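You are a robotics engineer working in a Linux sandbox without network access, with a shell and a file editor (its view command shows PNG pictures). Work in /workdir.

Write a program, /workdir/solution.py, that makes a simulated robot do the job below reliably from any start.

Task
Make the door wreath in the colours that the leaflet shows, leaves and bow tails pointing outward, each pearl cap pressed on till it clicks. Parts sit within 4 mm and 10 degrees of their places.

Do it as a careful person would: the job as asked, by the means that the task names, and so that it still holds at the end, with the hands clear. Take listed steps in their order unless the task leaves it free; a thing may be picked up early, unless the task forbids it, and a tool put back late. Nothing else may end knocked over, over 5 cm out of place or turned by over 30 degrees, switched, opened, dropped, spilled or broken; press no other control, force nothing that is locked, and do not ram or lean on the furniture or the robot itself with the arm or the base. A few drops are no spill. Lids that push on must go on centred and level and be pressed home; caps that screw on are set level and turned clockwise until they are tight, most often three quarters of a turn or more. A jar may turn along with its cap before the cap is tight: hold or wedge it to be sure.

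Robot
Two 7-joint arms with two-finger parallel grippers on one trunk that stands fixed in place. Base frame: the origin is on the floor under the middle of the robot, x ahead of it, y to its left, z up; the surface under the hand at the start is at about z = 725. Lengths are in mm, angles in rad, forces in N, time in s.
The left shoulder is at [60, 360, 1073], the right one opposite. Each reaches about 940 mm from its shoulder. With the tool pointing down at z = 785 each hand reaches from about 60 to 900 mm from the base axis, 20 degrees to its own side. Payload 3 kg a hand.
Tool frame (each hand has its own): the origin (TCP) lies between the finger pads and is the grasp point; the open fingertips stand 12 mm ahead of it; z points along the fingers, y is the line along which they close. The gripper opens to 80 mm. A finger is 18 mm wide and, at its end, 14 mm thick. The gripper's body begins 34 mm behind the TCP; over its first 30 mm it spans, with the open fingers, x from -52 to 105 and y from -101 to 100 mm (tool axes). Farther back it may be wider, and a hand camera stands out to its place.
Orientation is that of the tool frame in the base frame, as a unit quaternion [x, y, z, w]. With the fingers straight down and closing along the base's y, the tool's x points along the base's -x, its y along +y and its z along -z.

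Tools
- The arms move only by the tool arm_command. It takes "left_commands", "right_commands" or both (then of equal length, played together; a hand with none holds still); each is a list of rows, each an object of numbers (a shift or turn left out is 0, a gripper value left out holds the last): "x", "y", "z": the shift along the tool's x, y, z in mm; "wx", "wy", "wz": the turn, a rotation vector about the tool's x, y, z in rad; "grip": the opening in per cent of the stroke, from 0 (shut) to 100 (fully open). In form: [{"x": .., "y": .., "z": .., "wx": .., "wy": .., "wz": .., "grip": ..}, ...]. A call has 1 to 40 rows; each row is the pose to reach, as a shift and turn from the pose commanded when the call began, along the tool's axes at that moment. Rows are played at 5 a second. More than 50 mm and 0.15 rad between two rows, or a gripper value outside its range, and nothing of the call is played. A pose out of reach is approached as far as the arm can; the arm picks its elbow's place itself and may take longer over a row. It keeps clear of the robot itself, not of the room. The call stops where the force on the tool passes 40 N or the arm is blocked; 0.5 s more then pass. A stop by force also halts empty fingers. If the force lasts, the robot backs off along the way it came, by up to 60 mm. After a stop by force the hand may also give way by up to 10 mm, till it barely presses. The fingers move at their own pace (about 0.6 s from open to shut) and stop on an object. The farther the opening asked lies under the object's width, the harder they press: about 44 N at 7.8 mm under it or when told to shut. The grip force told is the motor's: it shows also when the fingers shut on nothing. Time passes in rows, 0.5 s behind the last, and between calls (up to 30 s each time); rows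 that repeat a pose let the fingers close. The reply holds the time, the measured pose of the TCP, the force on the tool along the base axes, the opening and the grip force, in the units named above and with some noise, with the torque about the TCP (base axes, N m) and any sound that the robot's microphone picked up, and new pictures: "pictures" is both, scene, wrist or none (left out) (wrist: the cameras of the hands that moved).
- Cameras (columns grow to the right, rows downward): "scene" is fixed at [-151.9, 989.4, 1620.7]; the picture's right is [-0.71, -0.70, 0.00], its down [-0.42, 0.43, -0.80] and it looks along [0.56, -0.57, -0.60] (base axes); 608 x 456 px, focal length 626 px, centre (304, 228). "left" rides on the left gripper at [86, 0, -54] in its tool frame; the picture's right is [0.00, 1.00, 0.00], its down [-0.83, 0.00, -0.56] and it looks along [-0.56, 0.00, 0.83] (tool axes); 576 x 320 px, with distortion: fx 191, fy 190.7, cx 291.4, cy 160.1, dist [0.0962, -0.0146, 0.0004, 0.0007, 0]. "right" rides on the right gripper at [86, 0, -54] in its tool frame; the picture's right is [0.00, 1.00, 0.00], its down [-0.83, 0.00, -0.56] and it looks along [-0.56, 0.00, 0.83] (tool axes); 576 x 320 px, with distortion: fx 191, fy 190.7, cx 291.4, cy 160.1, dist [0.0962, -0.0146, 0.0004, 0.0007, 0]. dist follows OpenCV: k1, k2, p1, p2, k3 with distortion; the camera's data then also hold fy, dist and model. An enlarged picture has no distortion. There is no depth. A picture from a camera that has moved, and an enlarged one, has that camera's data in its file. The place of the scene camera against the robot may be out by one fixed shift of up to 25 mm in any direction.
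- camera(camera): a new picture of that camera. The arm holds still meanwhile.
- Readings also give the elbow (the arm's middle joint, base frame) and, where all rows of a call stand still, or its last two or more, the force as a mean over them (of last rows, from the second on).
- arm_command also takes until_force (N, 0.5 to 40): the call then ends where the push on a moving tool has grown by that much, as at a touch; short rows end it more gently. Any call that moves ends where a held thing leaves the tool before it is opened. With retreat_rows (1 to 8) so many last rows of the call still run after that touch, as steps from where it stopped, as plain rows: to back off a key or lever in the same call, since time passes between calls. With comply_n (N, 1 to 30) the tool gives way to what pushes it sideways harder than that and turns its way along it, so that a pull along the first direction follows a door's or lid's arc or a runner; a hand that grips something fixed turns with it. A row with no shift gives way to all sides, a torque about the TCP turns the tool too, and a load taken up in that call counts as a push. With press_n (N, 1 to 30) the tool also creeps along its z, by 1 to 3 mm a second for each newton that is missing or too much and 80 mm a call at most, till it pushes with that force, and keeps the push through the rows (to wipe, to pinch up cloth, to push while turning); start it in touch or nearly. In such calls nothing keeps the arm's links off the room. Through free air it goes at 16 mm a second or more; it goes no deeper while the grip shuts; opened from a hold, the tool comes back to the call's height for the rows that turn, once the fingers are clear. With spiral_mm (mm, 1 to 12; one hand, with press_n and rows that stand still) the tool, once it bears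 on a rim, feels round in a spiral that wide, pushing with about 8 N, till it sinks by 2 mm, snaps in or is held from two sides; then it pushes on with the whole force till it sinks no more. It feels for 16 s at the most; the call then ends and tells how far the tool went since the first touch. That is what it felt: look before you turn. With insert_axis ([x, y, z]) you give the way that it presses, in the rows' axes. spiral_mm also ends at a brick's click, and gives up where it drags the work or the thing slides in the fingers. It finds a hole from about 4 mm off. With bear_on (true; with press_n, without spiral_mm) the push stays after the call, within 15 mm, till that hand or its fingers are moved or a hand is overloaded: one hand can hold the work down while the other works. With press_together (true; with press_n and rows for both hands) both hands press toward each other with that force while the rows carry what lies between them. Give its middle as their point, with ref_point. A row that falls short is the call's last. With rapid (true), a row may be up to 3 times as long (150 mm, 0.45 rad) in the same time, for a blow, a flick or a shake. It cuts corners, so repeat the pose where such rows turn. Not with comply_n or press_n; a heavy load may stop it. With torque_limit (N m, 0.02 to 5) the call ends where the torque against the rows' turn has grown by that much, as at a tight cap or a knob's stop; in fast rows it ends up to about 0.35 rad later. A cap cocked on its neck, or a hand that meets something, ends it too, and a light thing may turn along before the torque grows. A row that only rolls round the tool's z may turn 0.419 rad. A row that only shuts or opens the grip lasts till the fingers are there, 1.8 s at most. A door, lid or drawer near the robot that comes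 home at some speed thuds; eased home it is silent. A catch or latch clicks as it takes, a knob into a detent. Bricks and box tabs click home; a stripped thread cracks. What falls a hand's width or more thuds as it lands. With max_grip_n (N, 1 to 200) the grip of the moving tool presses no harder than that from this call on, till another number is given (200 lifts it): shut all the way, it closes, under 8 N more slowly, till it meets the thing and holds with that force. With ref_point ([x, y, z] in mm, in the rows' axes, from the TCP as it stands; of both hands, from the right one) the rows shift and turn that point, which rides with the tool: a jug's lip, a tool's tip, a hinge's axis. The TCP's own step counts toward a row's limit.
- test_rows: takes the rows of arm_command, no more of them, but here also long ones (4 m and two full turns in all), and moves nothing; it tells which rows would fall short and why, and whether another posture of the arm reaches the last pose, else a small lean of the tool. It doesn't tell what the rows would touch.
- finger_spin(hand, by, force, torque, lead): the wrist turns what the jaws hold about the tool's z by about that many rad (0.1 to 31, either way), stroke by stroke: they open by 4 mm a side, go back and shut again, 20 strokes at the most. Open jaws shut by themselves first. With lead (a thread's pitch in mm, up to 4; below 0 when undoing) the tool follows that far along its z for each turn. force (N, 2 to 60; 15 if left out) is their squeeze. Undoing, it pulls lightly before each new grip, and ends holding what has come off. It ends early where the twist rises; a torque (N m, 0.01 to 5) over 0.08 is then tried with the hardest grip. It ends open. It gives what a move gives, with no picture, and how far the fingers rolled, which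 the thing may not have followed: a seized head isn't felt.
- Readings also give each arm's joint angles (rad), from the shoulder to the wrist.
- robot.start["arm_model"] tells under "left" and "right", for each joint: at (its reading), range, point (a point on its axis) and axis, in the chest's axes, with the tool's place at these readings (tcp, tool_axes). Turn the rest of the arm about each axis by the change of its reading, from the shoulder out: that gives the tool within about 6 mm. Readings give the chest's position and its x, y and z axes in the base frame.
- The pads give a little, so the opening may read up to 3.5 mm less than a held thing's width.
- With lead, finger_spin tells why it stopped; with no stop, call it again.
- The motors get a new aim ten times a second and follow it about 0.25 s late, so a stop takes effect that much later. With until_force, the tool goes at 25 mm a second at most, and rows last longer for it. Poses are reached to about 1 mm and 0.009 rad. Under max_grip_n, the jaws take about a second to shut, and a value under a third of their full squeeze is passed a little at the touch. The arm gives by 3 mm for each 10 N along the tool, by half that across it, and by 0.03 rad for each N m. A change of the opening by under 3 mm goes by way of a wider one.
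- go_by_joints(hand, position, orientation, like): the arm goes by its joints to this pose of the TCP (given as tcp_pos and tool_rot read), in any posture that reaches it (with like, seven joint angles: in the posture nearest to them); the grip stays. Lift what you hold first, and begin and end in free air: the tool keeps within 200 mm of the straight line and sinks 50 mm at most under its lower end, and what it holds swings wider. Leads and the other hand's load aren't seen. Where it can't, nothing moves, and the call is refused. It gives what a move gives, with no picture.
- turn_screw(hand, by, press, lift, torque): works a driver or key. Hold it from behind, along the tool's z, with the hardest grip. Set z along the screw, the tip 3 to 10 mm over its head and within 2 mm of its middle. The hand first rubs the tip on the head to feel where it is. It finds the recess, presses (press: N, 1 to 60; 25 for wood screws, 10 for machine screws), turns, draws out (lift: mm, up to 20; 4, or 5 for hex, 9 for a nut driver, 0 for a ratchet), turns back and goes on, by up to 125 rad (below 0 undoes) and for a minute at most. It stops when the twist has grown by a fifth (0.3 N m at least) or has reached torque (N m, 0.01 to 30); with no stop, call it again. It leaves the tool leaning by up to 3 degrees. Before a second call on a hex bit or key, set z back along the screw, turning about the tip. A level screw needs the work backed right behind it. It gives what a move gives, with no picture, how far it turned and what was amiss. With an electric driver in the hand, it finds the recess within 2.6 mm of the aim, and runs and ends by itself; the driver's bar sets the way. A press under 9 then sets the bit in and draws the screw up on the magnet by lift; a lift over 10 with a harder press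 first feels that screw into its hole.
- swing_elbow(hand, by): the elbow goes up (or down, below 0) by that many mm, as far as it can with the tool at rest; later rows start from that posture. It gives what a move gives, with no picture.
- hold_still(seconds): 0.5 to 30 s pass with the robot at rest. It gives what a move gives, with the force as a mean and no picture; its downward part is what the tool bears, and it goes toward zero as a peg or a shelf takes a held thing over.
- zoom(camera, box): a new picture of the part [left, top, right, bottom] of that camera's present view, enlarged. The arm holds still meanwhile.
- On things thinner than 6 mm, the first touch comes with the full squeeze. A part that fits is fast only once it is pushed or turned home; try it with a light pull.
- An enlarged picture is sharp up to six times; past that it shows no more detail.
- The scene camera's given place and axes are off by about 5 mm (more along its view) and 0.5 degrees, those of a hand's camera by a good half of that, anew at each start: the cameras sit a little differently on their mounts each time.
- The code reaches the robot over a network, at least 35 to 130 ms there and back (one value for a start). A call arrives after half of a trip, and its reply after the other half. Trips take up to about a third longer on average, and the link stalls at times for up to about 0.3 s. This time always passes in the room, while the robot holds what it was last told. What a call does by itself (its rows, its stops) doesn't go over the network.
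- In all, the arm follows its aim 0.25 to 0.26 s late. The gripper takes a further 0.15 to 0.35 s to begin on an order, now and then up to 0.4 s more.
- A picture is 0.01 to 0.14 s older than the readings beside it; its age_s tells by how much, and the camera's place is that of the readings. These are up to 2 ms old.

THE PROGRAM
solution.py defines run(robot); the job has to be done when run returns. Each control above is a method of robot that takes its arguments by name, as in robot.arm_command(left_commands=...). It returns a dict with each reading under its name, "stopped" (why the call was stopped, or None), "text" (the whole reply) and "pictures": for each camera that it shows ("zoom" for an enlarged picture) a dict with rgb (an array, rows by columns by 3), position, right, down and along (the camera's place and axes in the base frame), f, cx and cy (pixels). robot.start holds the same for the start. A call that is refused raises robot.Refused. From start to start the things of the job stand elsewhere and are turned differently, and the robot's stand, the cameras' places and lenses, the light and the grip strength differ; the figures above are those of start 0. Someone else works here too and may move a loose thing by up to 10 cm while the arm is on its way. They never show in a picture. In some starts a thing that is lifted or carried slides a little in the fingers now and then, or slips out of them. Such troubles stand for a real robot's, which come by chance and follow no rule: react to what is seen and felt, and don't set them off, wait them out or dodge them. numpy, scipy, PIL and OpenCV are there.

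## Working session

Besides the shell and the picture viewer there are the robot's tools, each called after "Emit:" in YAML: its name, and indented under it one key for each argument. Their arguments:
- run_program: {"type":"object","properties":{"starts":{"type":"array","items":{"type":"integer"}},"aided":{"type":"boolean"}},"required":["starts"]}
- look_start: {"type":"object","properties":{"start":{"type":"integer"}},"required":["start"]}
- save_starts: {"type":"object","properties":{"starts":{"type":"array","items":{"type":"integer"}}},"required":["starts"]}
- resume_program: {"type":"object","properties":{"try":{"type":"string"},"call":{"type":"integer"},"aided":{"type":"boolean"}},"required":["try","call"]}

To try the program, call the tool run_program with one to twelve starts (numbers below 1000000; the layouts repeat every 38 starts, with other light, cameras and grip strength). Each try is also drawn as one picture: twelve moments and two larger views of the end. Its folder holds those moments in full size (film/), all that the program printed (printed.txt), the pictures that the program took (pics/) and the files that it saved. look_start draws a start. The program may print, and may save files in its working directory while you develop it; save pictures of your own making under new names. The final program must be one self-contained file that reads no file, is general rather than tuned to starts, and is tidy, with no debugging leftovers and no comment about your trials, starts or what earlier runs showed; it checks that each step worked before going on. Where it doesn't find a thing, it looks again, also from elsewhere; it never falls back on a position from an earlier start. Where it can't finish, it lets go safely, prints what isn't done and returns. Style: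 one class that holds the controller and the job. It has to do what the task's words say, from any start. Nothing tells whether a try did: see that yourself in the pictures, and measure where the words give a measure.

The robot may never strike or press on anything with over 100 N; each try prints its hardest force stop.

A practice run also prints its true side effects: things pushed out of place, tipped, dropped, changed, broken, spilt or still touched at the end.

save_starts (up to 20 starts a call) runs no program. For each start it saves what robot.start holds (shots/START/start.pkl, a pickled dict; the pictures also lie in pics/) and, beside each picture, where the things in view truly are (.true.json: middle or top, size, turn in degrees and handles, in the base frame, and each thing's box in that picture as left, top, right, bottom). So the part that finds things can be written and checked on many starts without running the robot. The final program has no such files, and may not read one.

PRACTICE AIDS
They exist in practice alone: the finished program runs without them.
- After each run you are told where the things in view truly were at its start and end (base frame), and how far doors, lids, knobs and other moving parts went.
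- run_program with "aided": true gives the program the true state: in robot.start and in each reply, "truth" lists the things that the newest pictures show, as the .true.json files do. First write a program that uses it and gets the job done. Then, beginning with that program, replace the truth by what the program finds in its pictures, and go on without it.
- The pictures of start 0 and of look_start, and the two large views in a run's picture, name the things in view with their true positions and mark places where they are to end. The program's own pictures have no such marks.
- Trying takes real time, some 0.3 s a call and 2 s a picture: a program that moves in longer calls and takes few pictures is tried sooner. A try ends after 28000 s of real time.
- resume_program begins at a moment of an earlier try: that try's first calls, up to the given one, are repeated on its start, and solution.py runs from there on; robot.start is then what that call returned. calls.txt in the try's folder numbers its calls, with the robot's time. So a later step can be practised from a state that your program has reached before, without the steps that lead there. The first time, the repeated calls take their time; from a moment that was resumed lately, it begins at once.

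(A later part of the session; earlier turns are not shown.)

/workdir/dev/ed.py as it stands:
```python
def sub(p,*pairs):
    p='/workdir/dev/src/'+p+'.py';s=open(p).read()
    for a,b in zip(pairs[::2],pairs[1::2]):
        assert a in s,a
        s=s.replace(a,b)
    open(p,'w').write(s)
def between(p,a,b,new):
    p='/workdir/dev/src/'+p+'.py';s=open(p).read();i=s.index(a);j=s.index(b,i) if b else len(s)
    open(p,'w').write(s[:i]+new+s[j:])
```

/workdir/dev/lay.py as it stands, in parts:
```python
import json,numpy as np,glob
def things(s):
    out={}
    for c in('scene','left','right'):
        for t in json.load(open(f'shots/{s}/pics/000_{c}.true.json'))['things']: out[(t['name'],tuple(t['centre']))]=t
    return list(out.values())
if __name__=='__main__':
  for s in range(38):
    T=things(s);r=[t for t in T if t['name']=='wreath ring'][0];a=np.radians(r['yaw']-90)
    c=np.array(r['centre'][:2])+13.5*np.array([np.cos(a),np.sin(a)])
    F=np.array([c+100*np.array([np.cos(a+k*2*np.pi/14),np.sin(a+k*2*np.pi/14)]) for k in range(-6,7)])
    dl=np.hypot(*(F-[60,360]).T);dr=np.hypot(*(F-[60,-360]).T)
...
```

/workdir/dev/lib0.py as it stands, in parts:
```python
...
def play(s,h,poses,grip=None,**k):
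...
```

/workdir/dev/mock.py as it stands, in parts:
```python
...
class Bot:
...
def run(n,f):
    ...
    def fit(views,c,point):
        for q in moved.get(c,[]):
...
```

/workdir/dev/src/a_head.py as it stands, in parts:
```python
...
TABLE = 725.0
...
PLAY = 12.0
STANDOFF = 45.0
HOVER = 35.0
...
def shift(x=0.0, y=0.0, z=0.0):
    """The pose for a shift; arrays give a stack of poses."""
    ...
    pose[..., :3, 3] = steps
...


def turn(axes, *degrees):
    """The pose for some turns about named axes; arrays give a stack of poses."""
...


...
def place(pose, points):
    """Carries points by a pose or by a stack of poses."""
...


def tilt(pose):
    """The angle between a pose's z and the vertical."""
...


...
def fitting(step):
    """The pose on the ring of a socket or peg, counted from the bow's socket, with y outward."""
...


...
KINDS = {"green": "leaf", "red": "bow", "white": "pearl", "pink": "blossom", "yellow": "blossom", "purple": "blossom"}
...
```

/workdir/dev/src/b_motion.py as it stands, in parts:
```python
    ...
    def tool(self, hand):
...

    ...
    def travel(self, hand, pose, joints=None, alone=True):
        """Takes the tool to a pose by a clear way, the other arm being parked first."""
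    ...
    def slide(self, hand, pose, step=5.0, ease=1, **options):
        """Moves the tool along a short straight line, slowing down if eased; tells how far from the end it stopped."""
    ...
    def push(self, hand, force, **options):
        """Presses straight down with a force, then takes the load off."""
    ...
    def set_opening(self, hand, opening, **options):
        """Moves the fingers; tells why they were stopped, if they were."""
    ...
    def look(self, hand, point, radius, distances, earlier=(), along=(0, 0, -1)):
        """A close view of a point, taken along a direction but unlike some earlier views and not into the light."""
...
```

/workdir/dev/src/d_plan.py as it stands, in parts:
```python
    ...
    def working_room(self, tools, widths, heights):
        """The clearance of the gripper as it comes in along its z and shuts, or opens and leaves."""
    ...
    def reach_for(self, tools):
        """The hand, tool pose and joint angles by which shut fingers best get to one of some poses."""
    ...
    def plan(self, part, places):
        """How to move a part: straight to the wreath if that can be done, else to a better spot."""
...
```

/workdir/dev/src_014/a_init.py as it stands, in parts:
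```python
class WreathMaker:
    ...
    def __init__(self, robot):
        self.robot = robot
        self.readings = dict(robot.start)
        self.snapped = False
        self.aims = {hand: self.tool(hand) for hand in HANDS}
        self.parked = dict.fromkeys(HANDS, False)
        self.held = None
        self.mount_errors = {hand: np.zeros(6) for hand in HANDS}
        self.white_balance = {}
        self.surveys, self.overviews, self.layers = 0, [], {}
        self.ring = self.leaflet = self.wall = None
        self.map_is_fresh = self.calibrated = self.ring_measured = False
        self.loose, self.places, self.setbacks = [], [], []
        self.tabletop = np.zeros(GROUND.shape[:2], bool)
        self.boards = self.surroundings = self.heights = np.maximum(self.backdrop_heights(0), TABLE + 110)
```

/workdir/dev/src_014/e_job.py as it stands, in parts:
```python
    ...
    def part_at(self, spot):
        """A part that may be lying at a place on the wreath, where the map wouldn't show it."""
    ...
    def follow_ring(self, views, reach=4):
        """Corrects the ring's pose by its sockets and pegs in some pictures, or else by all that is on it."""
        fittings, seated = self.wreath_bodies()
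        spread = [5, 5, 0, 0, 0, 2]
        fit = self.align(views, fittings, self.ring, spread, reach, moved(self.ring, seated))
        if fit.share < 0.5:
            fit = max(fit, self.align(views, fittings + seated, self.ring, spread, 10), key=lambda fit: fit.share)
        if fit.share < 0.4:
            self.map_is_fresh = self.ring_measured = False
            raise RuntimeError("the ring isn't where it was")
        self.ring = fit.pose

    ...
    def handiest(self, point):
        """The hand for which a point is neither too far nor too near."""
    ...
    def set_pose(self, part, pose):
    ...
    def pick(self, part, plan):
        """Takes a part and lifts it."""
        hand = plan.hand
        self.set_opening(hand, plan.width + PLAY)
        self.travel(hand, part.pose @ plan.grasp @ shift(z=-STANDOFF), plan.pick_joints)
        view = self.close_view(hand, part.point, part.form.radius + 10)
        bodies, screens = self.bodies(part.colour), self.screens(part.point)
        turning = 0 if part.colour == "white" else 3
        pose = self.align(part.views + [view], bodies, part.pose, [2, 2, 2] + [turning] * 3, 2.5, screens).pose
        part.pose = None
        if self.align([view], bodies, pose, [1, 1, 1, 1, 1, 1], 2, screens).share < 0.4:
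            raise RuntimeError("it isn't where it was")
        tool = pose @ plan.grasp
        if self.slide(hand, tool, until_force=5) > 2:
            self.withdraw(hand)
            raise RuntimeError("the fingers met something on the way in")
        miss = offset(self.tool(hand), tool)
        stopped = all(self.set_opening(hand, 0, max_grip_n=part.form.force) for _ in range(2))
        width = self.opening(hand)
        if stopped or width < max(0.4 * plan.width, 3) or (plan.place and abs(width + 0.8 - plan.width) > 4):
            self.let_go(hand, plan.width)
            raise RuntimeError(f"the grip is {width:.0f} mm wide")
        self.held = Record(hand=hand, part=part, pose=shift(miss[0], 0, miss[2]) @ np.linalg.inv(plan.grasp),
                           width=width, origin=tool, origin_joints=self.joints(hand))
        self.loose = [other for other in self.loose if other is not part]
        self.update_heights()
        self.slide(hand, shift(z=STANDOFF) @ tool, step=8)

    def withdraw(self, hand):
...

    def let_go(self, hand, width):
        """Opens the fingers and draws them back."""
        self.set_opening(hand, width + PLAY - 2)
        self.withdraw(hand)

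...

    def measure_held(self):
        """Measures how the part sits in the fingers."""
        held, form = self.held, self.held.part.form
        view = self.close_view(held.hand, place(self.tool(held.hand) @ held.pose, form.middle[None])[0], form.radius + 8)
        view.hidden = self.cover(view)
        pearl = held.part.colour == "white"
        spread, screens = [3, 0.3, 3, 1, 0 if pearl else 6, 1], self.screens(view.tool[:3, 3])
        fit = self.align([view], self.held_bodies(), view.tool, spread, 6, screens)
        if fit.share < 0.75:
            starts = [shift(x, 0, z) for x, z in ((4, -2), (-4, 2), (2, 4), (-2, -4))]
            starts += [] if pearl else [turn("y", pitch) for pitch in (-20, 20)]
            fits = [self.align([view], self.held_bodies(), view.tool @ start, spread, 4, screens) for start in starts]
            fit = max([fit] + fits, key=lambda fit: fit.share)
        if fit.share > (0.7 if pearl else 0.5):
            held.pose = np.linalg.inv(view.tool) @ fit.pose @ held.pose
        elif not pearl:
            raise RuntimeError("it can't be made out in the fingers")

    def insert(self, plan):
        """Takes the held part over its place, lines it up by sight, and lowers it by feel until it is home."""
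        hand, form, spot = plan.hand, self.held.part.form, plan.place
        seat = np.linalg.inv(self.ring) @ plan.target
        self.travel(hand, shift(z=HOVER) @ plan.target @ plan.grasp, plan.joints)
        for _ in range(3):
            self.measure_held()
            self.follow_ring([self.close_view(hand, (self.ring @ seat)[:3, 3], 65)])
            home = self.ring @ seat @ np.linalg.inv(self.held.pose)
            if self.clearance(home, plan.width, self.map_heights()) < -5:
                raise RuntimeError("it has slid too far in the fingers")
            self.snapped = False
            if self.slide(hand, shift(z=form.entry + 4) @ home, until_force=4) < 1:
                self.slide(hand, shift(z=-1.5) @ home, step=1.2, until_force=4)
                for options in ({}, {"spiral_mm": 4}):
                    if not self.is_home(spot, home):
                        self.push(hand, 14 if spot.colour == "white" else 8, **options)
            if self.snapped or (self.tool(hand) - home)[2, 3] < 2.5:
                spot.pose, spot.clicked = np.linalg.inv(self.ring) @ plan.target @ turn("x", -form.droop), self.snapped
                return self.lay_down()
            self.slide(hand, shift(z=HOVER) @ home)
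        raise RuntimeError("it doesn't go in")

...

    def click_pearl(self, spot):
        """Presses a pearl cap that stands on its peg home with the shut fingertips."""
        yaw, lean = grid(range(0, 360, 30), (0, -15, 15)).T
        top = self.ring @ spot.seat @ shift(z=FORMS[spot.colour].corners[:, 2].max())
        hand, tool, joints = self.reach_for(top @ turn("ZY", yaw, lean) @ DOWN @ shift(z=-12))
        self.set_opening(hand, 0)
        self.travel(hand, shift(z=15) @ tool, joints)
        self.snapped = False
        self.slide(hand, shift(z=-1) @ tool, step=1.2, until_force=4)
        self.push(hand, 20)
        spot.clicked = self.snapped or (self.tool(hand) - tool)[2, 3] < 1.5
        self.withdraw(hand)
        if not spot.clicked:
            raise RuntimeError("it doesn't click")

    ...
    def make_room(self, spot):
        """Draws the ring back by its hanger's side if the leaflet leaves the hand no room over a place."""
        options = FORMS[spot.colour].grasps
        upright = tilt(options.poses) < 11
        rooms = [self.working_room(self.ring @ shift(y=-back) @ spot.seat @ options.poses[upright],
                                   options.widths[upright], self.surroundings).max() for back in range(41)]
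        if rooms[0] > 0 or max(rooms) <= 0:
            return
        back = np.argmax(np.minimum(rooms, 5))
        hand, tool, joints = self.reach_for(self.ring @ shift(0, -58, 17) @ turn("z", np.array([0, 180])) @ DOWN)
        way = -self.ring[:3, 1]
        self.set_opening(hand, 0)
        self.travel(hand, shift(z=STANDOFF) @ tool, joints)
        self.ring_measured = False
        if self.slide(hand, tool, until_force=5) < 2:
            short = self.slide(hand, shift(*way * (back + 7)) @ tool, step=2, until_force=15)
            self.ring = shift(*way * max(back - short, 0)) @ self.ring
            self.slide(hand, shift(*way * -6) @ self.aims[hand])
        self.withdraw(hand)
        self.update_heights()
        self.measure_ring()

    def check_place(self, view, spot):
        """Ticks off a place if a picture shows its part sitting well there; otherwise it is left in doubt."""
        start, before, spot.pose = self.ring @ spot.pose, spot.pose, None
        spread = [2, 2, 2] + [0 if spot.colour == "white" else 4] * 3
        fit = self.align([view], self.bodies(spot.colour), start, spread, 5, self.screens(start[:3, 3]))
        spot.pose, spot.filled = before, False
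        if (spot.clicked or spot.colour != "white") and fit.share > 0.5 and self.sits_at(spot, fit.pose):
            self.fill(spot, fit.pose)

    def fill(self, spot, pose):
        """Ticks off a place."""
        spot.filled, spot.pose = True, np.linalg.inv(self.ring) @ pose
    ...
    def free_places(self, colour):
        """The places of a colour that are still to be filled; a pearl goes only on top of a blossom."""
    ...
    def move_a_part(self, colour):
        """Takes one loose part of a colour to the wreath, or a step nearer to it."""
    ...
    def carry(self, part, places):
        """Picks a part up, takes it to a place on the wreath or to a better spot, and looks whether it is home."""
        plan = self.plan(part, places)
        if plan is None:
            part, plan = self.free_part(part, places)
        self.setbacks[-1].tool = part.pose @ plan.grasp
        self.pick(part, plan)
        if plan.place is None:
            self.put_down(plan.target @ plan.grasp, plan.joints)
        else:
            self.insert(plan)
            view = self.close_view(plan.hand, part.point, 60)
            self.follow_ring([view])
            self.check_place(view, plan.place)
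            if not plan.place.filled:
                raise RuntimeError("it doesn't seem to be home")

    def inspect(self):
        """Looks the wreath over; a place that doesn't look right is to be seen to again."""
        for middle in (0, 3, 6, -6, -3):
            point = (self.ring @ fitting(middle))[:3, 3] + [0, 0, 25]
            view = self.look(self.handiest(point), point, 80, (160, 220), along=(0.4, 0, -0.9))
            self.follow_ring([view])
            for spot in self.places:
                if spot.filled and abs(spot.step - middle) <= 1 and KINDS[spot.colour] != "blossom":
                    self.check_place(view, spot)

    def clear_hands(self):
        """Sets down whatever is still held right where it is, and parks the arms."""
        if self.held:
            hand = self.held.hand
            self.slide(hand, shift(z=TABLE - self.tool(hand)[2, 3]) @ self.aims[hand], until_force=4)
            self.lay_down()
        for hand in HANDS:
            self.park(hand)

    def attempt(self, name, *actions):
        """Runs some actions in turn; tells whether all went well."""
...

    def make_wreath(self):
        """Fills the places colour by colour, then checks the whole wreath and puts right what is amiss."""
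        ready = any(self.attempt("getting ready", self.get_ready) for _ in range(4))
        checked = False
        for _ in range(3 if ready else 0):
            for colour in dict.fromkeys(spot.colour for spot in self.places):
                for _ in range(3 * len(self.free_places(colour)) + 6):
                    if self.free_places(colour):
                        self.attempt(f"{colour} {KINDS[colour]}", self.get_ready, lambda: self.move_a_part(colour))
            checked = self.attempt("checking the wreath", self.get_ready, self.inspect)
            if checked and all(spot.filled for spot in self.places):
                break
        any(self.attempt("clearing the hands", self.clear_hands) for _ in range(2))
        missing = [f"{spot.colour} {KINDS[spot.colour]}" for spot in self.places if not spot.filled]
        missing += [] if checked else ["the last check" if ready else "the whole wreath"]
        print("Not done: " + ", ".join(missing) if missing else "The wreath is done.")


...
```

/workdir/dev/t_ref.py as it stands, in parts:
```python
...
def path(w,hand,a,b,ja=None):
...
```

```bash
cd /workdir && cat dev/mock.py dev/trace.py dev/build.py dev/ed.py dev/sm.py dev/tr.sh
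```

```text
"""kinematic dry run of the whole job: real maps, oracle vision"""
import sys;sys.path.insert(0,'/workdir/dev')
from off import *
from lay import things
import re,collections,traceback
R=S.Record;COL={'leaf':'green','ribb':'red','pear':'white','pink':'pink','yell':'yellow','purp':'purple'}
def sources():
    src={}
    for f in FILES: src[int(f.split('start')[1][:-8])]=f
    for d in sorted(glob.glob('runs/01[2-9]_*')+glob.glob('runs/0[2-9]*')):
        maps=sorted(glob.glob(d+'/fits/00[12]_map.png'))
        if maps: src[int(d.split('start')[1])%38]=maps[-1].replace('_map.png','.pkl')
    return src
class Bot:
    class Refused(Exception): pass
    def __init__(s,start): s.start=start;s.n=0;s.r=dict(start);s.r['text']='';s.r['stopped']=None;s.legs=0
    def put(s,h,j):
        P=s.w.arm_frames(h,j[None])[0][0];s.r[h+'_joint angles']=j;s.r[h+'_tcp_pos']=P[:3,3];s.r[h+'_tool_rot']=S.Rotation.from_matrix(P[:3,:3]).as_quat();s.r[h+'_contact_force']=[0,0,0]
    def go_by_joints(s,hand,position,orientation,like):
        s.legs+=1;j=np.array(like);P=s.w.arm_frames(hand,j[None])[0][0]
        if np.linalg.norm(P[:3,3]-position)>1: print('   unreachable',hand,np.round(position),j);raise s.Refused('x')
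        s.put(hand,j);return s.r
    def arm_command(s,**k):
        h='left' if 'left_commands' in k else 'right';row=k[h+'_commands'][-1]
        if 'grip' in row: s.r[h+'_grip_width']=row['grip']*.8 or s.width
        elif row:
            P=s.w.tool(h)@S.twist([row[a] for a in('x','y','z','wx','wy','wz')]);j,st=s.w.solve_arm(h,P[None],s.w.joints(h));s.put(h,j[0])
            if np.linalg.norm(s.r[h+'_tcp_pos']-P[:3,3])>3: print('   short %.0f'%np.linalg.norm(s.r[h+'_tcp_pos']-P[:3,3]),[f.name for f in traceback.extract_stack()][-5:-3])
        s.r['text']='heard: snap' if 'press_n' in k else '';return s.r
    def hold_still(s,**k): return s.r
def run(n,f):
    bot=Bot(pickle.load(open(f'shots/{n}/start.pkl','rb')));w=bot.w=S.WreathMaker(bot);out=[]
    w.wide_view=lambda h:None;w.close_view=lambda *a:R(tool=w.tool(a[0]))
    if f:
        if f.endswith('log.pkl'): o,_=load(f)
        else: o,d=restore(f);o.overviews=d['views'];o.draw_layers();o.find_backdrop()
    class Stop(Exception): pass
    def draw():
        if not f: raise Stop
        w.layers=o.layers;w.fit_leaflet=lambda:setattr(w,"leaflet",o.leaflet)
    w.balance_colours=lambda:None;w.draw_layers=draw;w.calibrate=lambda v:1;w.follow_ring=lambda *a:None;w.measure_held=lambda:None;w.blossom_order=lambda v:['pink','yellow','purple']
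    w.align=lambda views,bodies,pose,*a:R(pose=pose,share=1);T=things(n);moved={}
    def fit(views,c,point):
        for q in moved.get(c,[]):
            if np.linalg.norm(S.place(q,S.FORMS[c].middle[None])[0]-point)<5: return R(pose=q,share=1)
        t=min([t for t in T if COL.get(t['name'][:4])==c]+[dict(centre=[0,0,0])],key=lambda t:np.linalg.norm(point-t['centre']))
        if np.linalg.norm(point-t['centre'])>25: t=dict(centre=np.r_[point[:2],w.boards[w.cells(point)].clip(0,733)+9],yaw=0)
        form=S.FORMS[c];Q=S.turn('z',t['yaw']+{'red':180,'green':0}.get(c,30))@form.rest;pts=form.corners;mid=(pts.min(0)+pts.max(0))/2
        return R(pose=S.shift(*(t['centre']-S.place(Q,mid[None])[0]))@Q,share=1)
    w.fit_part=fit
    def wrap(name,g): old=getattr(w,name);setattr(w,name,lambda *a,**k:g(old,*a,**k))
    def pick(old,part,plan):
        bot.width=plan.width-.8;(plan.place is None or plan.cost>2.5) and out.append('%s:%s%s(%.1f)'%(part.colour[0],plan.hand[0],plan.place.step if plan.place else 'R',plan.cost));old(part,plan)
    def lay(old): h=w.held;moved.setdefault(h.part.colour,[]).append(w.tool(h.hand)@h.pose);old()
    def route(old,*a):
        r=old(*a)
        if r[1]>0 and sys._getframe(2).f_code.co_name=='travel': out.append('risk%.1f@%s%s'%(r[1],sys._getframe(3).f_code.co_name,w.arm_frames(a[0],a[1][None])[0][0,:3,3].round()))
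        return r
    def stock(old):
        keep=w.loose;old()
        if w.places: w.loose=keep;w.update_heights()
    wrap('pick',pick);wrap('lay_down',lay);wrap('route',route);wrap('take_stock',stock);t0=time.time()
    try: w.make_wreath()
    except Stop:
        for k in range(2):
            try: w.survey()
            except Stop: pass
    print(n,'legs',bot.legs,'%.0fs'%(time.time()-t0),' '.join(out),flush=True)
if __name__=='__main__':
    src=sources()
    for n in map(int,sys.argv[1:]): run(n,src.get(n))


# ---- development trace ----
import pickle, time, os, sys, traceback
np.set_printoptions(suppress=True, precision=1, linewidth=220)
_T = open('trace.txt', 'w'); _S = Record(n=0, truth=[], k=0, t0=time.process_time(), rng=np.random.default_rng(), inject=0.08); os.makedirs('fits', exist_ok=True)
def _t(*a): print(*a, file=_T, flush=True)
def _p(T): return '%s y%.0f t%.0f' % (T[:3, 3], np.degrees(np.arctan2(T[1, 0], T[0, 0])), np.degrees(np.arccos(np.clip(T[2, 2], -1, 1))))
def _d(a, b): o = offset(a, b); return np.r_[o[:3], np.degrees(o[3:])]
def _wrap(name):
    def deco(f):
        old = getattr(WreathMaker, name); setattr(WreathMaker, name, lambda self, *a, **k: f(old, self, *a, **k))
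    return deco
class _Robot:
    def __init__(self, robot): self._r = robot; self.start = robot.start; self.Refused = robot.Refused
    def __getattr__(self, name):
        def f(**k):
            _S.n += 1; w = _S.w
            try: r = getattr(self._r, name)(**k)
            except Exception as e: _t('  #%d' % _S.n, name, 'REFUSED', e); raise
            if 'truth' in r and r['truth']: _S.truth = r['truth']
            h = k.get('hand') or ('left' if 'left_commands' in k else 'right' if 'right_commands' in k else None)
            heard = [l for l in r['text'].splitlines() if 'heard' in l]
            who = [f.name for f in traceback.extract_stack() if f.name not in ('<lambda>', '_', 'call', 'f')][-2:]
            if who[0] == 'push' and not h: h = _S.h
            _S.h = h
            if name == 'arm_command' or r['stopped'] or heard or (h and w.holds(h)):
                if h: _t('  #%d' % _S.n, '/'.join(who), h[0], np.array(r[h + '_tcp_pos']), 'F', np.array(r[h + '_contact_force']), 'w', r[h + '_grip_width'], r['stopped'] or '', *heard)
                else: _t('  #%d' % _S.n, name, *heard)
            if 'press_n' in k: _t('     dt %.1f' % (r['clock'] - w.readings['clock']), [l for l in r['text'].splitlines() if not l.startswith(('left_', 'right_', 'clock', 'chest', 'heard'))])
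            return r
        return f
@_wrap('__init__')
def _(old, self, robot): _S.w = self; old(self, _Robot(robot))
def _overlay(self, views, bodies, pose, tag, screens=()):
    ims = []
    for v in views[-3:]:
        im = v.rgb.copy(); e = self.edges(v, moved(pose, bodies), 1.5, screens)
        for p, f, g in zip(self.project(v, e.points)[0], e.found, e.gaps): cv2.circle(im, tuple(int(round(x)) for x in p), 1, (0, 255, 255) if f and abs(g) < .7 else (255, 0, 255), -1)
        ims.append(im)
    _S.k += 1; cv2.imwrite('fits/%03d_%s.jpg' % (_S.k, tag), np.hstack(ims)[:, :, ::-1])
def _dump(self, views, **k):
    vs = [Record(**{**{a: b for a, b in vars(v).items() if a not in ('scores', 'rgb', 'hidden')}, 'png': cv2.imencode('.png', v.rgb)[1], 'hid': np.packbits(v.hidden)}) for v in views]
    pickle.dump({**dict(views=vs, wb=self.white_balance, me=self.mount_errors, ring=self.ring, places=self.places, truth=_S.truth), **k}, open('fits/%03d.pkl' % _S.k, 'wb'))
def _truth(colour, pose):
    pts = FORMS[colour].corners; mid = place(pose, ((pts.min(0) + pts.max(0)) / 2)[None])[0]
    ts = sorted([t for t in _S.truth if np.linalg.norm(mid - t['centre']) < 15 and KINDS[colour] in t['name']], key=lambda t: np.linalg.norm(mid - t['centre']))
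    return ' truth-fit %s y%s t%s' % (ts[0]['centre'] - mid, ts[0]['yaw'], ts[0]['tilt']) if ts else ''
@_wrap('align')
def _(old, self, views, bodies, pose, spread, reach=5.0, screens=()):
    r = old(self, views, bodies, pose, spread, reach, screens); who = sys._getframe(2).f_code.co_name
    if who not in ('fit_part', 'fit_pearl', '<listcomp>'):
        _overlay(self, views, bodies, r.pose, who, screens); _dump(self, views, bodies=bodies, pose=pose, spread=spread, reach=reach, screens=screens)
        _t('  fit', _S.k, who, 'q%.2f' % r.share, _d(pose, r.pose), _truth(bodies[0][1], r.pose @ self.held.pose if who == 'measure_held' else r.pose) if who != 'follow_ring' else '')
    return r
@_wrap('measure_held')
def _(old, self):
    old(self)
    if _S.inject and getattr(self.held, 'tested', 0) == 0 and _S.rng.random() < _S.inject:
        a = _S.rng.uniform(0, 6.28); d = _S.rng.uniform(2, 3.5) * np.array([np.cos(a), np.sin(a)]); self.held.pose = shift(*d) @ self.held.pose; _t('  INJECT', d)
    self.held.tested = 1
@_wrap('fit_part')
def _(old, self, views, colour, point):
    r = old(self, views, colour, point); _overlay(self, views, self.bodies(colour), shift(*point) if r is None else r.pose, 'locate'); _dump(self, views, colour=colour, point=point)
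    _t('  fit', _S.k, 'locate', colour, point, 'q%.2f' % (r.share if r else 0), *(() if r is None else (_p(r.pose), 'low %.1f' % place(r.pose, FORMS[colour].corners)[:, 2].min(), _truth(colour, r.pose))))
    return r
@_wrap('plan')
def _(old, self, part, places):
    r = old(self, part, places)
    if r is None or r.place is None or r.cost > 3: pickle.dump({k: v for k, v in vars(self).items() if k in ('ring', 'places', 'boards', 'surroundings', 'tabletop', 'leaflet', 'wall', 'setbacks')} | dict(loose=[Record(**{a: b for a, b in vars(p).items() if a not in ('views', 'form')}, me=p is part) for p in self.loose]), open('fits/%03d_plan.pkl' % _S.k, 'wb'))
    _t('PLAN', '#%d' % _S.n, part.colour, 'NONE' if r is None else '%s to %s cost %.1f w %.0f tilt %.0f/%.0f grasp %s target %s' % (r.hand, r.place.step if r.place else 'RELAY', r.cost, r.width, tilt(part.pose @ r.grasp), tilt(r.target @ r.grasp), _p(r.grasp), _p(r.target)))
    return r
@_wrap('take_stock')
def _(old, self):
    old(self); _t('STOCK #%d' % _S.n, _p(self.ring), 'leaflet', _p(self.leaflet), 'wall', None if self.wall is None else _p(self.wall), [sum(p.colour == c for p in self.loose) for c in KINDS], *[self.mount_errors[h] * [1, 1, 1, 57, 57, 57] for h in HANDS])
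    _S.k += 1; _dump(self, self.overviews, leaflet=self.leaflet, wall=self.wall)
    im = np.repeat(np.clip((self.map_heights() - TABLE) * 5, 0, 255).astype(np.uint8)[..., None], 3, 2); cv2.imwrite('fits/%03d_map.png' % _S.k, im[::-1, ::-1])
@_wrap('attempt')
def _(old, self, name, *actions):
    def act():
        try:
            for action in actions: action()
        except Exception as e: _t('TROUBLE #%d' % _S.n, name + ':', e, [f.name for f in traceback.extract_tb(e.__traceback__) if f.name not in ('<lambda>', '_', 'act', 'f')]); raise
    r = old(self, name, act); _t('-- #%d' % _S.n, name, r, 'clock %.0f cpu %.0f' % (self.readings['clock'], time.process_time() - _S.t0)); return r
import sys
def source(): return ''.join(open(f'/workdir/dev/src/{n}.py').read()+('\n' if n[0] in 'bcd' else '') for n in('a_head','a_init','b_motion','c_vision','d_plan','e_job'))
if __name__=='__main__':
    s=source()
    if len(sys.argv)>1: s+=open('/workdir/dev/trace.py').read()
    open('/workdir/solution.py','w').write(s);compile(s,'s','exec');print(len(s.splitlines()),'lines')
def sub(p,*pairs):
    p='/workdir/dev/src/'+p+'.py';s=open(p).read()
    for a,b in zip(pairs[::2],pairs[1::2]):
        assert a in s,a
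        s=s.replace(a,b)
    open(p,'w').write(s)
def between(p,a,b,new):
    p='/workdir/dev/src/'+p+'.py';s=open(p).read();i=s.index(a);j=s.index(b,i) if b else len(s)
    open(p,'w').write(s[:i]+new+s[j:])
import sys,re,glob
def summary(d):
    out=[];cur='';notable=False
    for l in open(d+'/trace.txt'):
        l=l.rstrip()
        if l.startswith('STOCK'): cur+=' SURVEY'
        elif l.startswith('PLAN'):
            m=re.match(r'PLAN (#\d+) (\w+) (\w)\w+ to (\S+) cost (\S+) w (\d+) tilt (\S+)',l)
            cur+=' %s %s%s'%m.group(1,3,4)+(' c%s t%s'%m.group(5,7) if float(m[5])>2 else '') if m else ' NONE'
        elif l.startswith('  fit'):
            m=re.match(r'  fit (\d+) (\w+).* q(\d\.\d\d)',l);k={'locate':'L','pick':'P','measure_held':'H','follow_ring':'R','check_place':'C'}.get(m[2],m[2])
            if k=='H' and not cur.endswith(' i') and not re.search(r' H\d+:\S+$',cur): cur+=' i'
            v=re.search(r'q\d\.\d\d \[([^\]]*)\]',l);big=v and k in'HRC' and max(abs(float(x)) for x in v[1].split()[:3])
            if float(m[3])<.6 or big and big>2.5: cur+=' %s%s:%s'%(k,m[1],m[3][1:])+('/%.1f'%big if big and big>2.5 else '')
        elif 'INJECT' in l: cur+=' INJ'
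        elif 'insert/push' in l: cur+='p'+('*' if 'snap' in l else '')
        elif 'click_pearl/push' in l: cur+=' CLICK'+('*' if 'snap' in l else '')
        elif 'make_room/set_op' in l: cur+=' PULL'
        elif l.startswith('TROUBLE'): cur+=' !'+re.sub(r' [a-z ]+:','',l[8:].split(' [')[0],count=1)[:70]
        elif 'heard' in l: cur+='*' if 'snap' in l else ' <%s>'%l.split('heard')[-1][2:22]
        elif l.startswith('--'):
            m=re.match(r'-- #\d+ (\w+) .*(True|False)',l);out.append(m[1][:3]+cur);cur='';last=l
    return out,last
if __name__=='__main__':
    for a in sys.argv[1:]:
        for d in sorted(glob.glob('/workdir/runs/'+a.replace('/','_start')+('' if '/' in a else '_*'))):
            out,last=summary(d);plain=[l for l in out if re.fullmatch(r'(\w{3} #\d+ [lr]-?\d (i|ip\*|i\*)|get SURVEY SURVEY|che|cle)',l)]
            print(d[14:],len(plain),'plain;',last[3:]);print(' | '.join(l for l in out if l not in plain))
#!/bin/bash
# tr.sh run from to  (call numbers)
sed -e 's/stopped in row \([0-9]*\) ([a-z ]*): the force on the tool changed.*/STOP\1/' -e 's/; the commanded pose.*//' -e 's/  */ /g' -e 's/\[ /[/g' -e 's/ \]/]/g' /workdir/runs/${1/\//_start}/trace.txt | awk -v a=$2 -v b=$3 '{ if (match($0,/#[0-9]+/)) n=substr($0,RSTART+1,RLENGTH-1)+0; if (n>=a && n<=b) print }' | cut -c1-${4:-190}
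```

```bash
cd /workdir && cat > /tmp/e4.py <<'EOF'
import sys;sys.path.insert(0,'/workdir/dev')
from ed import *
sub('e_job',
'''            self.map_is_fresh = self.ring_measured = False
            raise RuntimeError("the ring isn't where it was")''',
'''            self.map_is_fresh = self.ring_measured = False
            self.heights = np.maximum(self.heights, TABLE + 50)
            raise RuntimeError("the ring isn't where it was")''',
'''        if self.slide(hand, tool, until_force=5) > 2:
            self.withdraw(hand)
            raise RuntimeError("the fingers met something on the way in")''',
'''        self.checked = False
        if self.slide(hand, tool, ease=2, until_force=5) > 3.2:
            self.withdraw(hand)
            raise RuntimeError("the fingers met something on the way in")''',
'self.let_go(hand, plan.width)\n','self.let_go(hand, plan.width + PLAY)\n')
between('e_job','    def let_go(','    def measure_held(','''    def let_go(self, hand, opening):
        """Opens the fingers and draws them back."""
        self.set_opening(hand, opening)
        self.withdraw(hand)

    def lay_down(self, play=PLAY - 2):
        """Leaves the held part loose where it is, opening the fingers by some play."""
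        held, self.held = self.held, None
        self.loose.append(held.part)
        self.set_pose(held.part, self.tool(held.hand) @ held.pose)
        held.part.pose = None
        self.let_go(held.hand, held.width + play)

    def put_down(self, tool, joints, play=PLAY - 2):
        """Sets the held part on the table."""
        hand = self.held.hand
        self.travel(hand, shift(z=STANDOFF) @ tool, joints)
        if self.slide(hand, shift(z=7) @ tool, until_force=5) < 1:
            self.slide(hand, shift(z=-1) @ tool, step=1, until_force=3)
        self.lay_down(play)

''')
between('e_job','''                for options in ({}, {"spiral_mm": 4}):''','    def click_pearl(','''                self.press_home(spot, home)
            if self.snapped or (self.tool(hand) - home)[2, 3] < 3.5:
                spot.pose, spot.clicked = np.linalg.inv(self.ring) @ plan.target @ turn("x", -form.droop), self.snapped
                return self.lay_down(6 if spot.colour == "white" else PLAY - 2)
            self.slide(hand, shift(z=HOVER) @ home)
        raise RuntimeError("it doesn't go in")

    def press_home(self, spot, home):
        """Pushes the held part down as long as it gives; where it sticks high up, it feels round for the way in."""
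        hand, pearl, short = self.held.hand, spot.colour == "white", np.inf
        for _ in range(3):
            before, short = short, (self.tool(hand) - home)[2, 3]
            stuck = before - short < 0.7
            if self.snapped or (stuck and short < 3.5) or (not pearl and short < 1.5):
                return
            self.push(hand, 14 if pearl else 8, **({"spiral_mm": 4} if stuck else {}))

''')
sub('e_job','''        self.snapped = False
        self.slide(hand, shift(z=-1) @ tool, step=1.2, until_force=4)''','''        self.snapped = self.checked = False
        self.slide(hand, shift(z=-1) @ tool, step=1.2, until_force=4)''')
between('e_job','        upright = tilt(options.poses) < 11','        hand, tool, joints = self.reach_for(self.ring @ shift(0, -58','''        upright = tilt(options.poses) < 11
        tools, heights = spot.seat @ options.poses[upright], ndimage.maximum_filter(self.surroundings, 3)
        rooms = [self.working_room(self.ring @ shift(y=-back) @ tools, options.widths[upright], heights).max()
                 for back in range(41)]
        if rooms[0] > 1 or max(rooms) <= 1:
            return
        back = np.argmax(np.minimum(rooms, 8))
''')
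sub('e_job','''            self.put_down(plan.target @ plan.grasp, plan.joints)
''','''            part.moves += 1
            self.put_down(plan.target @ plan.grasp, plan.joints, 2 * PLAY)
''')
between('e_job','    def inspect(','    def clear_hands(','''    def inspect(self):
        """Looks the wreath over; a place that doesn't look right is left in doubt, to be seen to again."""
        points = np.array([(self.ring @ fitting(step))[:3, 3] + [0, 0, 25] for step in (0, 3, 6, -6, -3)])
        views = [self.look(self.handiest(point), point, 80, (160, 220), along=(0.4, 0, -0.9)) for point in points]
        self.follow_ring(views)
        for spot in self.places:
            if spot.filled and KINDS[spot.colour] != "blossom":
                nearest = np.argsort(np.linalg.norm(points - self.part_at(spot).point, axis=1))[:2]
                any(self.check_place(views[index], spot) for index in nearest)
        self.checked = True

''')
sub('e_job','''            self.fill(spot, fit.pose)

''','''            self.fill(spot, fit.pose)
        return spot.filled

''','''            self.check_place(view, plan.place)
            if not plan.place.filled:
''','''            if not self.check_place(view, plan.place):
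''')
between('e_job','    def make_wreath(','\n\ndef run(','''    def fill_places(self):
        """Fills the free places colour by colour, trying again after a setback."""
        for colour in dict.fromkeys(spot.colour for spot in self.places):
            for _ in range(3 * len(self.free_places(colour)) + 6):
                if self.free_places(colour):
                    self.attempt(f"{colour} {KINDS[colour]}", self.get_ready, lambda: self.move_a_part(colour))

    def make_wreath(self):
        """Fills the places, then checks the whole wreath and puts right what is amiss."""
        ready = any(self.attempt("getting ready", self.get_ready) for _ in range(4))
        self.fill_places()
        for _ in range(3):
            if ready and not self.checked:
                self.attempt("checking the wreath", self.get_ready, self.inspect)
                self.fill_places()
        any(self.attempt("clearing the hands", self.clear_hands) for _ in range(2))
        missing = [f"{spot.colour} {KINDS[spot.colour]}" for spot in self.places if not spot.filled]
        missing += [] if self.checked else ["the last check" if ready else "the whole wreath"]
        print("Not done: " + ", ".join(missing) if missing else "The wreath is done.")
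''')
sub('a_init','self.calibrated = self.ring_measured = False','self.calibrated = self.ring_measured = self.checked = False')
EOF
python /tmp/e4.py && sed -i 's/@form.rest;/@form.rests[0];/' dev/mock.py && cat dev/off.py && python dev/build.py && (export OMP_NUM_THREADS=1; /usr/bin/time -v python dev/mock.py 22 8 13 4 2>&1 | grep -v '^\s' > /tmp/m1.txt & python dev/mock.py 20 10 37 30 > /tmp/m2.txt 2>&1; wait; cat /tmp/m1.txt /tmp/m2.txt)
```

```text
import sys,pickle,glob,time,types
import numpy as np,cv2
sys.path.insert(0,'/workdir/dev')
from build import source
np.set_printoptions(suppress=True,precision=2,linewidth=200)
S=types.ModuleType('S');exec(compile(source(),'/workdir/solution.py','exec'),S.__dict__)
START=pickle.load(open('/workdir/shots/0/start.pkl','rb'))
def blank(): return S.WreathMaker(types.SimpleNamespace(start=START))
def load(f):
    L=pickle.load(open(f,'rb'));w=blank()
    for v in L: v.hidden=w.cover(v)
    w.overviews=[v for v in L if v.tag=='survey'];w.balance_colours();w.ring,w.mount_errors=pickle.load(open(f[:-7]+'cal.pkl','rb'));w.draw_layers();w.find_backdrop()
    return w,L
def show(w,v,bodies,reach=1.5):
    im=v.rgb.copy();e=w.edges(v,bodies,reach)
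    for p,f,g in zip(w.project(v,e.points)[0],e.found,e.gaps): cv2.circle(im,tuple(int(round(x)) for x in p),1,(0,255,255) if f and abs(g)<.7 else (255,0,255),-1)
    return im
def save(ims,cols,name='dev/m1.png',k=1):
    ims=[cv2.resize(i,(int(576*k),int(320*k)),interpolation=cv2.INTER_AREA) if k else i for i in ims]
    while len(ims)%cols: ims.append(ims[0]*0)
    cv2.imwrite(name,np.vstack([np.hstack(ims[i:i+cols]) for i in range(0,len(ims),cols)])[:,:,::-1])
def yaw(T): return round(float(np.degrees(np.arctan2(T[1,0],T[0,0]))),2)
FILES=sorted(glob.glob('runs/01[01]_*/log.pkl'))
def restore(f):
    d=pickle.load(open(f,'rb'));w=blank()
    for v in d['views']:
        v.rgb=cv2.imdecode(v.png,-1);v.hidden=np.unpackbits(v.hid)[:v.rgb.shape[0]*v.rgb.shape[1]].reshape(v.rgb.shape[:2])>0;v.scores={}
    w.white_balance,w.mount_errors,w.ring=d['wb'],d['me'],d['ring']
    return w,d
1615 lines
bash: line 281: /usr/bin/time: No such file or directory
Traceback (most recent call last):
  File "/workdir/dev/mock.py", line 71, in <module>
    for n in map(int,sys.argv[1:]): run(n,src.get(n))
                                    ~~~^^^^^^^^^^^^^^
  File "/workdir/dev/mock.py", line 63, in run
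    try: w.make_wreath()
         ~~~~~~~~~~~~~^^
  File "/workdir/solution.py", line 1603, in make_wreath
    self.fill_places()
    ~~~~~~~~~~~~~~~~^^
  File "/workdir/solution.py", line 1598, in fill_places
    self.attempt(f"{colour} {KINDS[colour]}", self.get_ready, lambda: self.move_a_part(colour))
    ~~~~~~~~~~~~^^^^^^^^^^^^^^^^^^^^^^^^^^^^^^^^^^^^^^^^^^^^^^^^^^^^^^^^^^^^^^^^^^^^^^^^^^^^^^^
  File "/workdir/solution.py", line 1587, in attempt
    action()
    ~~~~~~^^
  File "/workdir/solution.py", line 1598, in <lambda>
    self.attempt(f"{colour} {KINDS[colour]}", self.get_ready, lambda: self.move_a_part(colour))
                                                                      ~~~~~~~~~~~~~~~~^^^^^^^^
  File "/workdir/solution.py", line 1538, in move_a_part
    self.carry(part, places)
    ~~~~~~~~~~^^^^^^^^^^^^^^
  File "/workdir/solution.py", line 1557, in carry
    self.insert(plan)
    ~~~~~~~~~~~^^^^^^
  File "/workdir/solution.py", line 1399, in insert
    return self.lay_down(6 if spot.colour == "white" else PLAY - 2)
           ~~~~~~~~~~~~~^^^^^^^^^^^^^^^^^^^^^^^^^^^^^^^^^^^^^^^^^^^
  File "/workdir/dev/mock.py", line 51, in <lambda>
    def wrap(name,g): old=getattr(w,name);setattr(w,name,lambda *a,**k:g(old,*a,**k))
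                                                                       ~^^^^^^^^^^^^
TypeError: run.<locals>.lay() takes 1 positional argument but 2 were given
```

```bash
cd /workdir && sed -i 's/def lay(old): h=w.held;moved.setdefault(h.part.colour,\[\]).append(w.tool(h.hand)@h.pose);old()/def lay(old,*a): h=w.held;moved.setdefault(h.part.colour,[]).append(w.tool(h.hand)@h.pose);old(*a)/; s/print(n,.legs.,bot.legs,/import resource;print(n,"rss%d"%(resource.getrusage(0).ru_maxrss>>10),"legs",bot.legs,/' dev/mock.py && (export OMP_NUM_THREADS=1; python dev/mock.py 22 8 13 4 0 1 3 5 6 7 9 11 > /tmp/m1.txt 2>&1 & python dev/mock.py 20 10 37 30 14 19 23 25 27 33 34 35 > /tmp/m2.txt 2>&1; wait; cat /tmp/m1.txt /tmp/m2.txt)
```

```text
Still running in the background as job /tmp/bash_jobs.1000/70ab88cc34c6 (pid 6244).
```

```bash
cat /tmp/m1.txt /tmp/m2.txt | cut -c1-600 | head -60; ps aux --sort=-%cpu | head -4
```

```text
The wreath is done.
22 rss398 legs 157 77s w:l2(3.5)
The wreath is done.
8 rss501 legs 138 73s g:r5(6.3) g:r-5(3.0)
The wreath is done.
13 rss619 legs 147 74s g:r-5(2.8)
The wreath is done.
4 rss733 legs 147 71s g:r-3(3.4) p:l2(2.7)
The wreath is done.
0 rss733 legs 149 71s 
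The wreath is done.
1 rss748 legs 144 73s g:r1(4.8)
The wreath is done.
3 rss873 legs 164 76s g:r3(4.5) g:rR(3.2)
The wreath is done.
5 rss977 legs 147 74s 
green leaf: none is in sight
green leaf: none is in sight
green leaf: none is in sight
green leaf: none is in sight
green leaf: none is in sight
green leaf: none is in sight
green leaf: none is in sight
green leaf: none is in sight
green leaf: none is in sight
green leaf: none is in sight
green leaf: none is in sight
green leaf: none is in sight
green leaf: none is in sight
green leaf: none is in sight
green leaf: none is in sight
green leaf: none is in sight
green leaf: none is in sight
green leaf: none is in sight
green leaf: none is in sight
green leaf: none is in sight
green leaf: none is in sight
green leaf: none is in sight
green leaf: none is in sight
green leaf: none is in sight
green leaf: none is in sight
green leaf: none is in sight
green leaf: none is in sight
green leaf: none is in sight
Not done: green leaf
6 rss1116 legs 590 101s 
The wreath is done.
7 rss1116 legs 142 68s g:r-1(3.4) g:r-5(3.2)
The wreath is done.
20 rss361 legs 152 81s g:rR(6.1)
The wreath is done.
10 rss499 legs 148 68s r:r0(4.3)
The wreath is done.
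37 rss653 legs 137 60s g:r3(3.8) g:r-5(3.5)
The wreath is done.
30 rss750 legs 143 78s g:rR(7.0)
The wreath is done.
14 rss798 legs 144 69s g:r1(4.9)
The wreath is done.
19 rss798 legs 144 76s g:r-5(3.6) y:lR(4.5)
USER       PID %CPU %MEM    VSZ   RSS TTY      STAT START   TIME COMMAND
```

```bash
cd /workdir; grep STOCK runs/014_start44/trace.txt | cut -c1-260; python dev/sm.py 014/44; sleep 60; tail -n +13 /tmp/m2.txt | cut -c1-900 | uniq -c; tail -n 4 /tmp/m1.txt | cut -c1-500
```

```text
STOCK #48 [500.  86. 725.] y-108 t0 leaflet [884.6  62.9 725. ] y3 t0 wall [ 500. -552.  725.] y-90 t0 [5, 1, 6, 2, 2, 2] [0. 0. 0. 0. 0. 0.] [0. 0. 0. 0. 0. 0.]
STOCK #93 [501.4  84.5 725. ] y-107 t0 leaflet [883.   60.9 725. ] y3 t0 wall [ 500. -552.  725.] y-90 t0 [5, 1, 6, 2, 2, 2] [-1.8 -1.8  3.4 -0.   0.2  0. ] [-0.2 -1.8 -5.9 -0.  -0.2  0.1]
STOCK #290 [502.   84.3 725. ] y-108 t0 leaflet [883.   60.9 725. ] y3 t0 wall [ 500. -552.  725.] y-90 t0 [1, 1, 6, 2, 2, 2] [-1.8 -1.8  3.4 -0.   0.2  0. ] [-0.2 -1.8 -5.9 -0.  -0.2  0.1]
STOCK #355 [502.   84.3 725. ] y-108 t0 leaflet [883.   60.9 725. ] y3 t0 wall [ 500. -552.  725.] y-90 t0 [1, 1, 6, 2, 2, 2] [-1.8 -1.8  3.4 -0.   0.2  0. ] [-0.2 -1.8 -5.9 -0.  -0.2  0.1]
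STOCK #639 [501.3  83.5 725. ] y-107 t0 leaflet [883.   60.9 725. ] y3 t0 wall [ 500. -552.  725.] y-90 t0 [0, 1, 5, 0, 0, 0] [-1.8 -1.8  3.4 -0.   0.2  0. ] [-0.2 -1.8 -5.9 -0.  -0.2  0.1]
014_start44 17 plain; #849 clearing the hands True clock 1422 cpu 115
get fit_leaflet1:.24 SURVEY fit_leaflet3:.35 SURVEY | gre #154 rRELAY c4.1 t25/27 | gre #199 r1 c4.3 t16/20 i | gre !#243 none is in sight | gre SURVEY #296 l-3 !#309 it slipped in the fingers | gre SURVEY #361 l-3 i | pin #413 l-2 !#421 the grip is 40 mm wide | pin #427 l-2 c6.0 t3/25 ip | whi #582 l4 !#593 it slipped in the fingers | whi SURVEY #646 lRELAY c8.4 t42/30 | red #808 r0 i INJp
      1 The wreath is done.
      1 23 rss798 legs 132 63s g:r-5(3.5) g:r-3(5.3) p:l2(2.9)
      1 The wreath is done.
      1 25 rss885 legs 154 82s r:rR(4.3)
      1 The wreath is done.
      1 27 rss994 legs 158 83s g:rR(3.1) r:rR(7.1)
      1 The wreath is done.
      1 33 rss994 legs 155 81s p:lR(6.8)
      1 The wreath is done.
      1 34 rss994 legs 144 91s g:r-3(3.4)
      1 The wreath is done.
      1 35 rss1003 legs 153 83s g:rR(5.9) g:rR(2.9)
The wreath is done.
7 rss1116 legs 142 68s g:r-1(3.4) g:r-5(3.2)
The wreath is done.
9 rss1116 legs 145 106s g:rR(3.3)
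```

```bash
cd /workdir && sed -i 's/inject=0.08/inject=0.0/' dev/trace.py && python dev/build.py dev && rm -rf dev/src_015 && cp -r dev/src dev/src_015
```

```text
1699 lines
```

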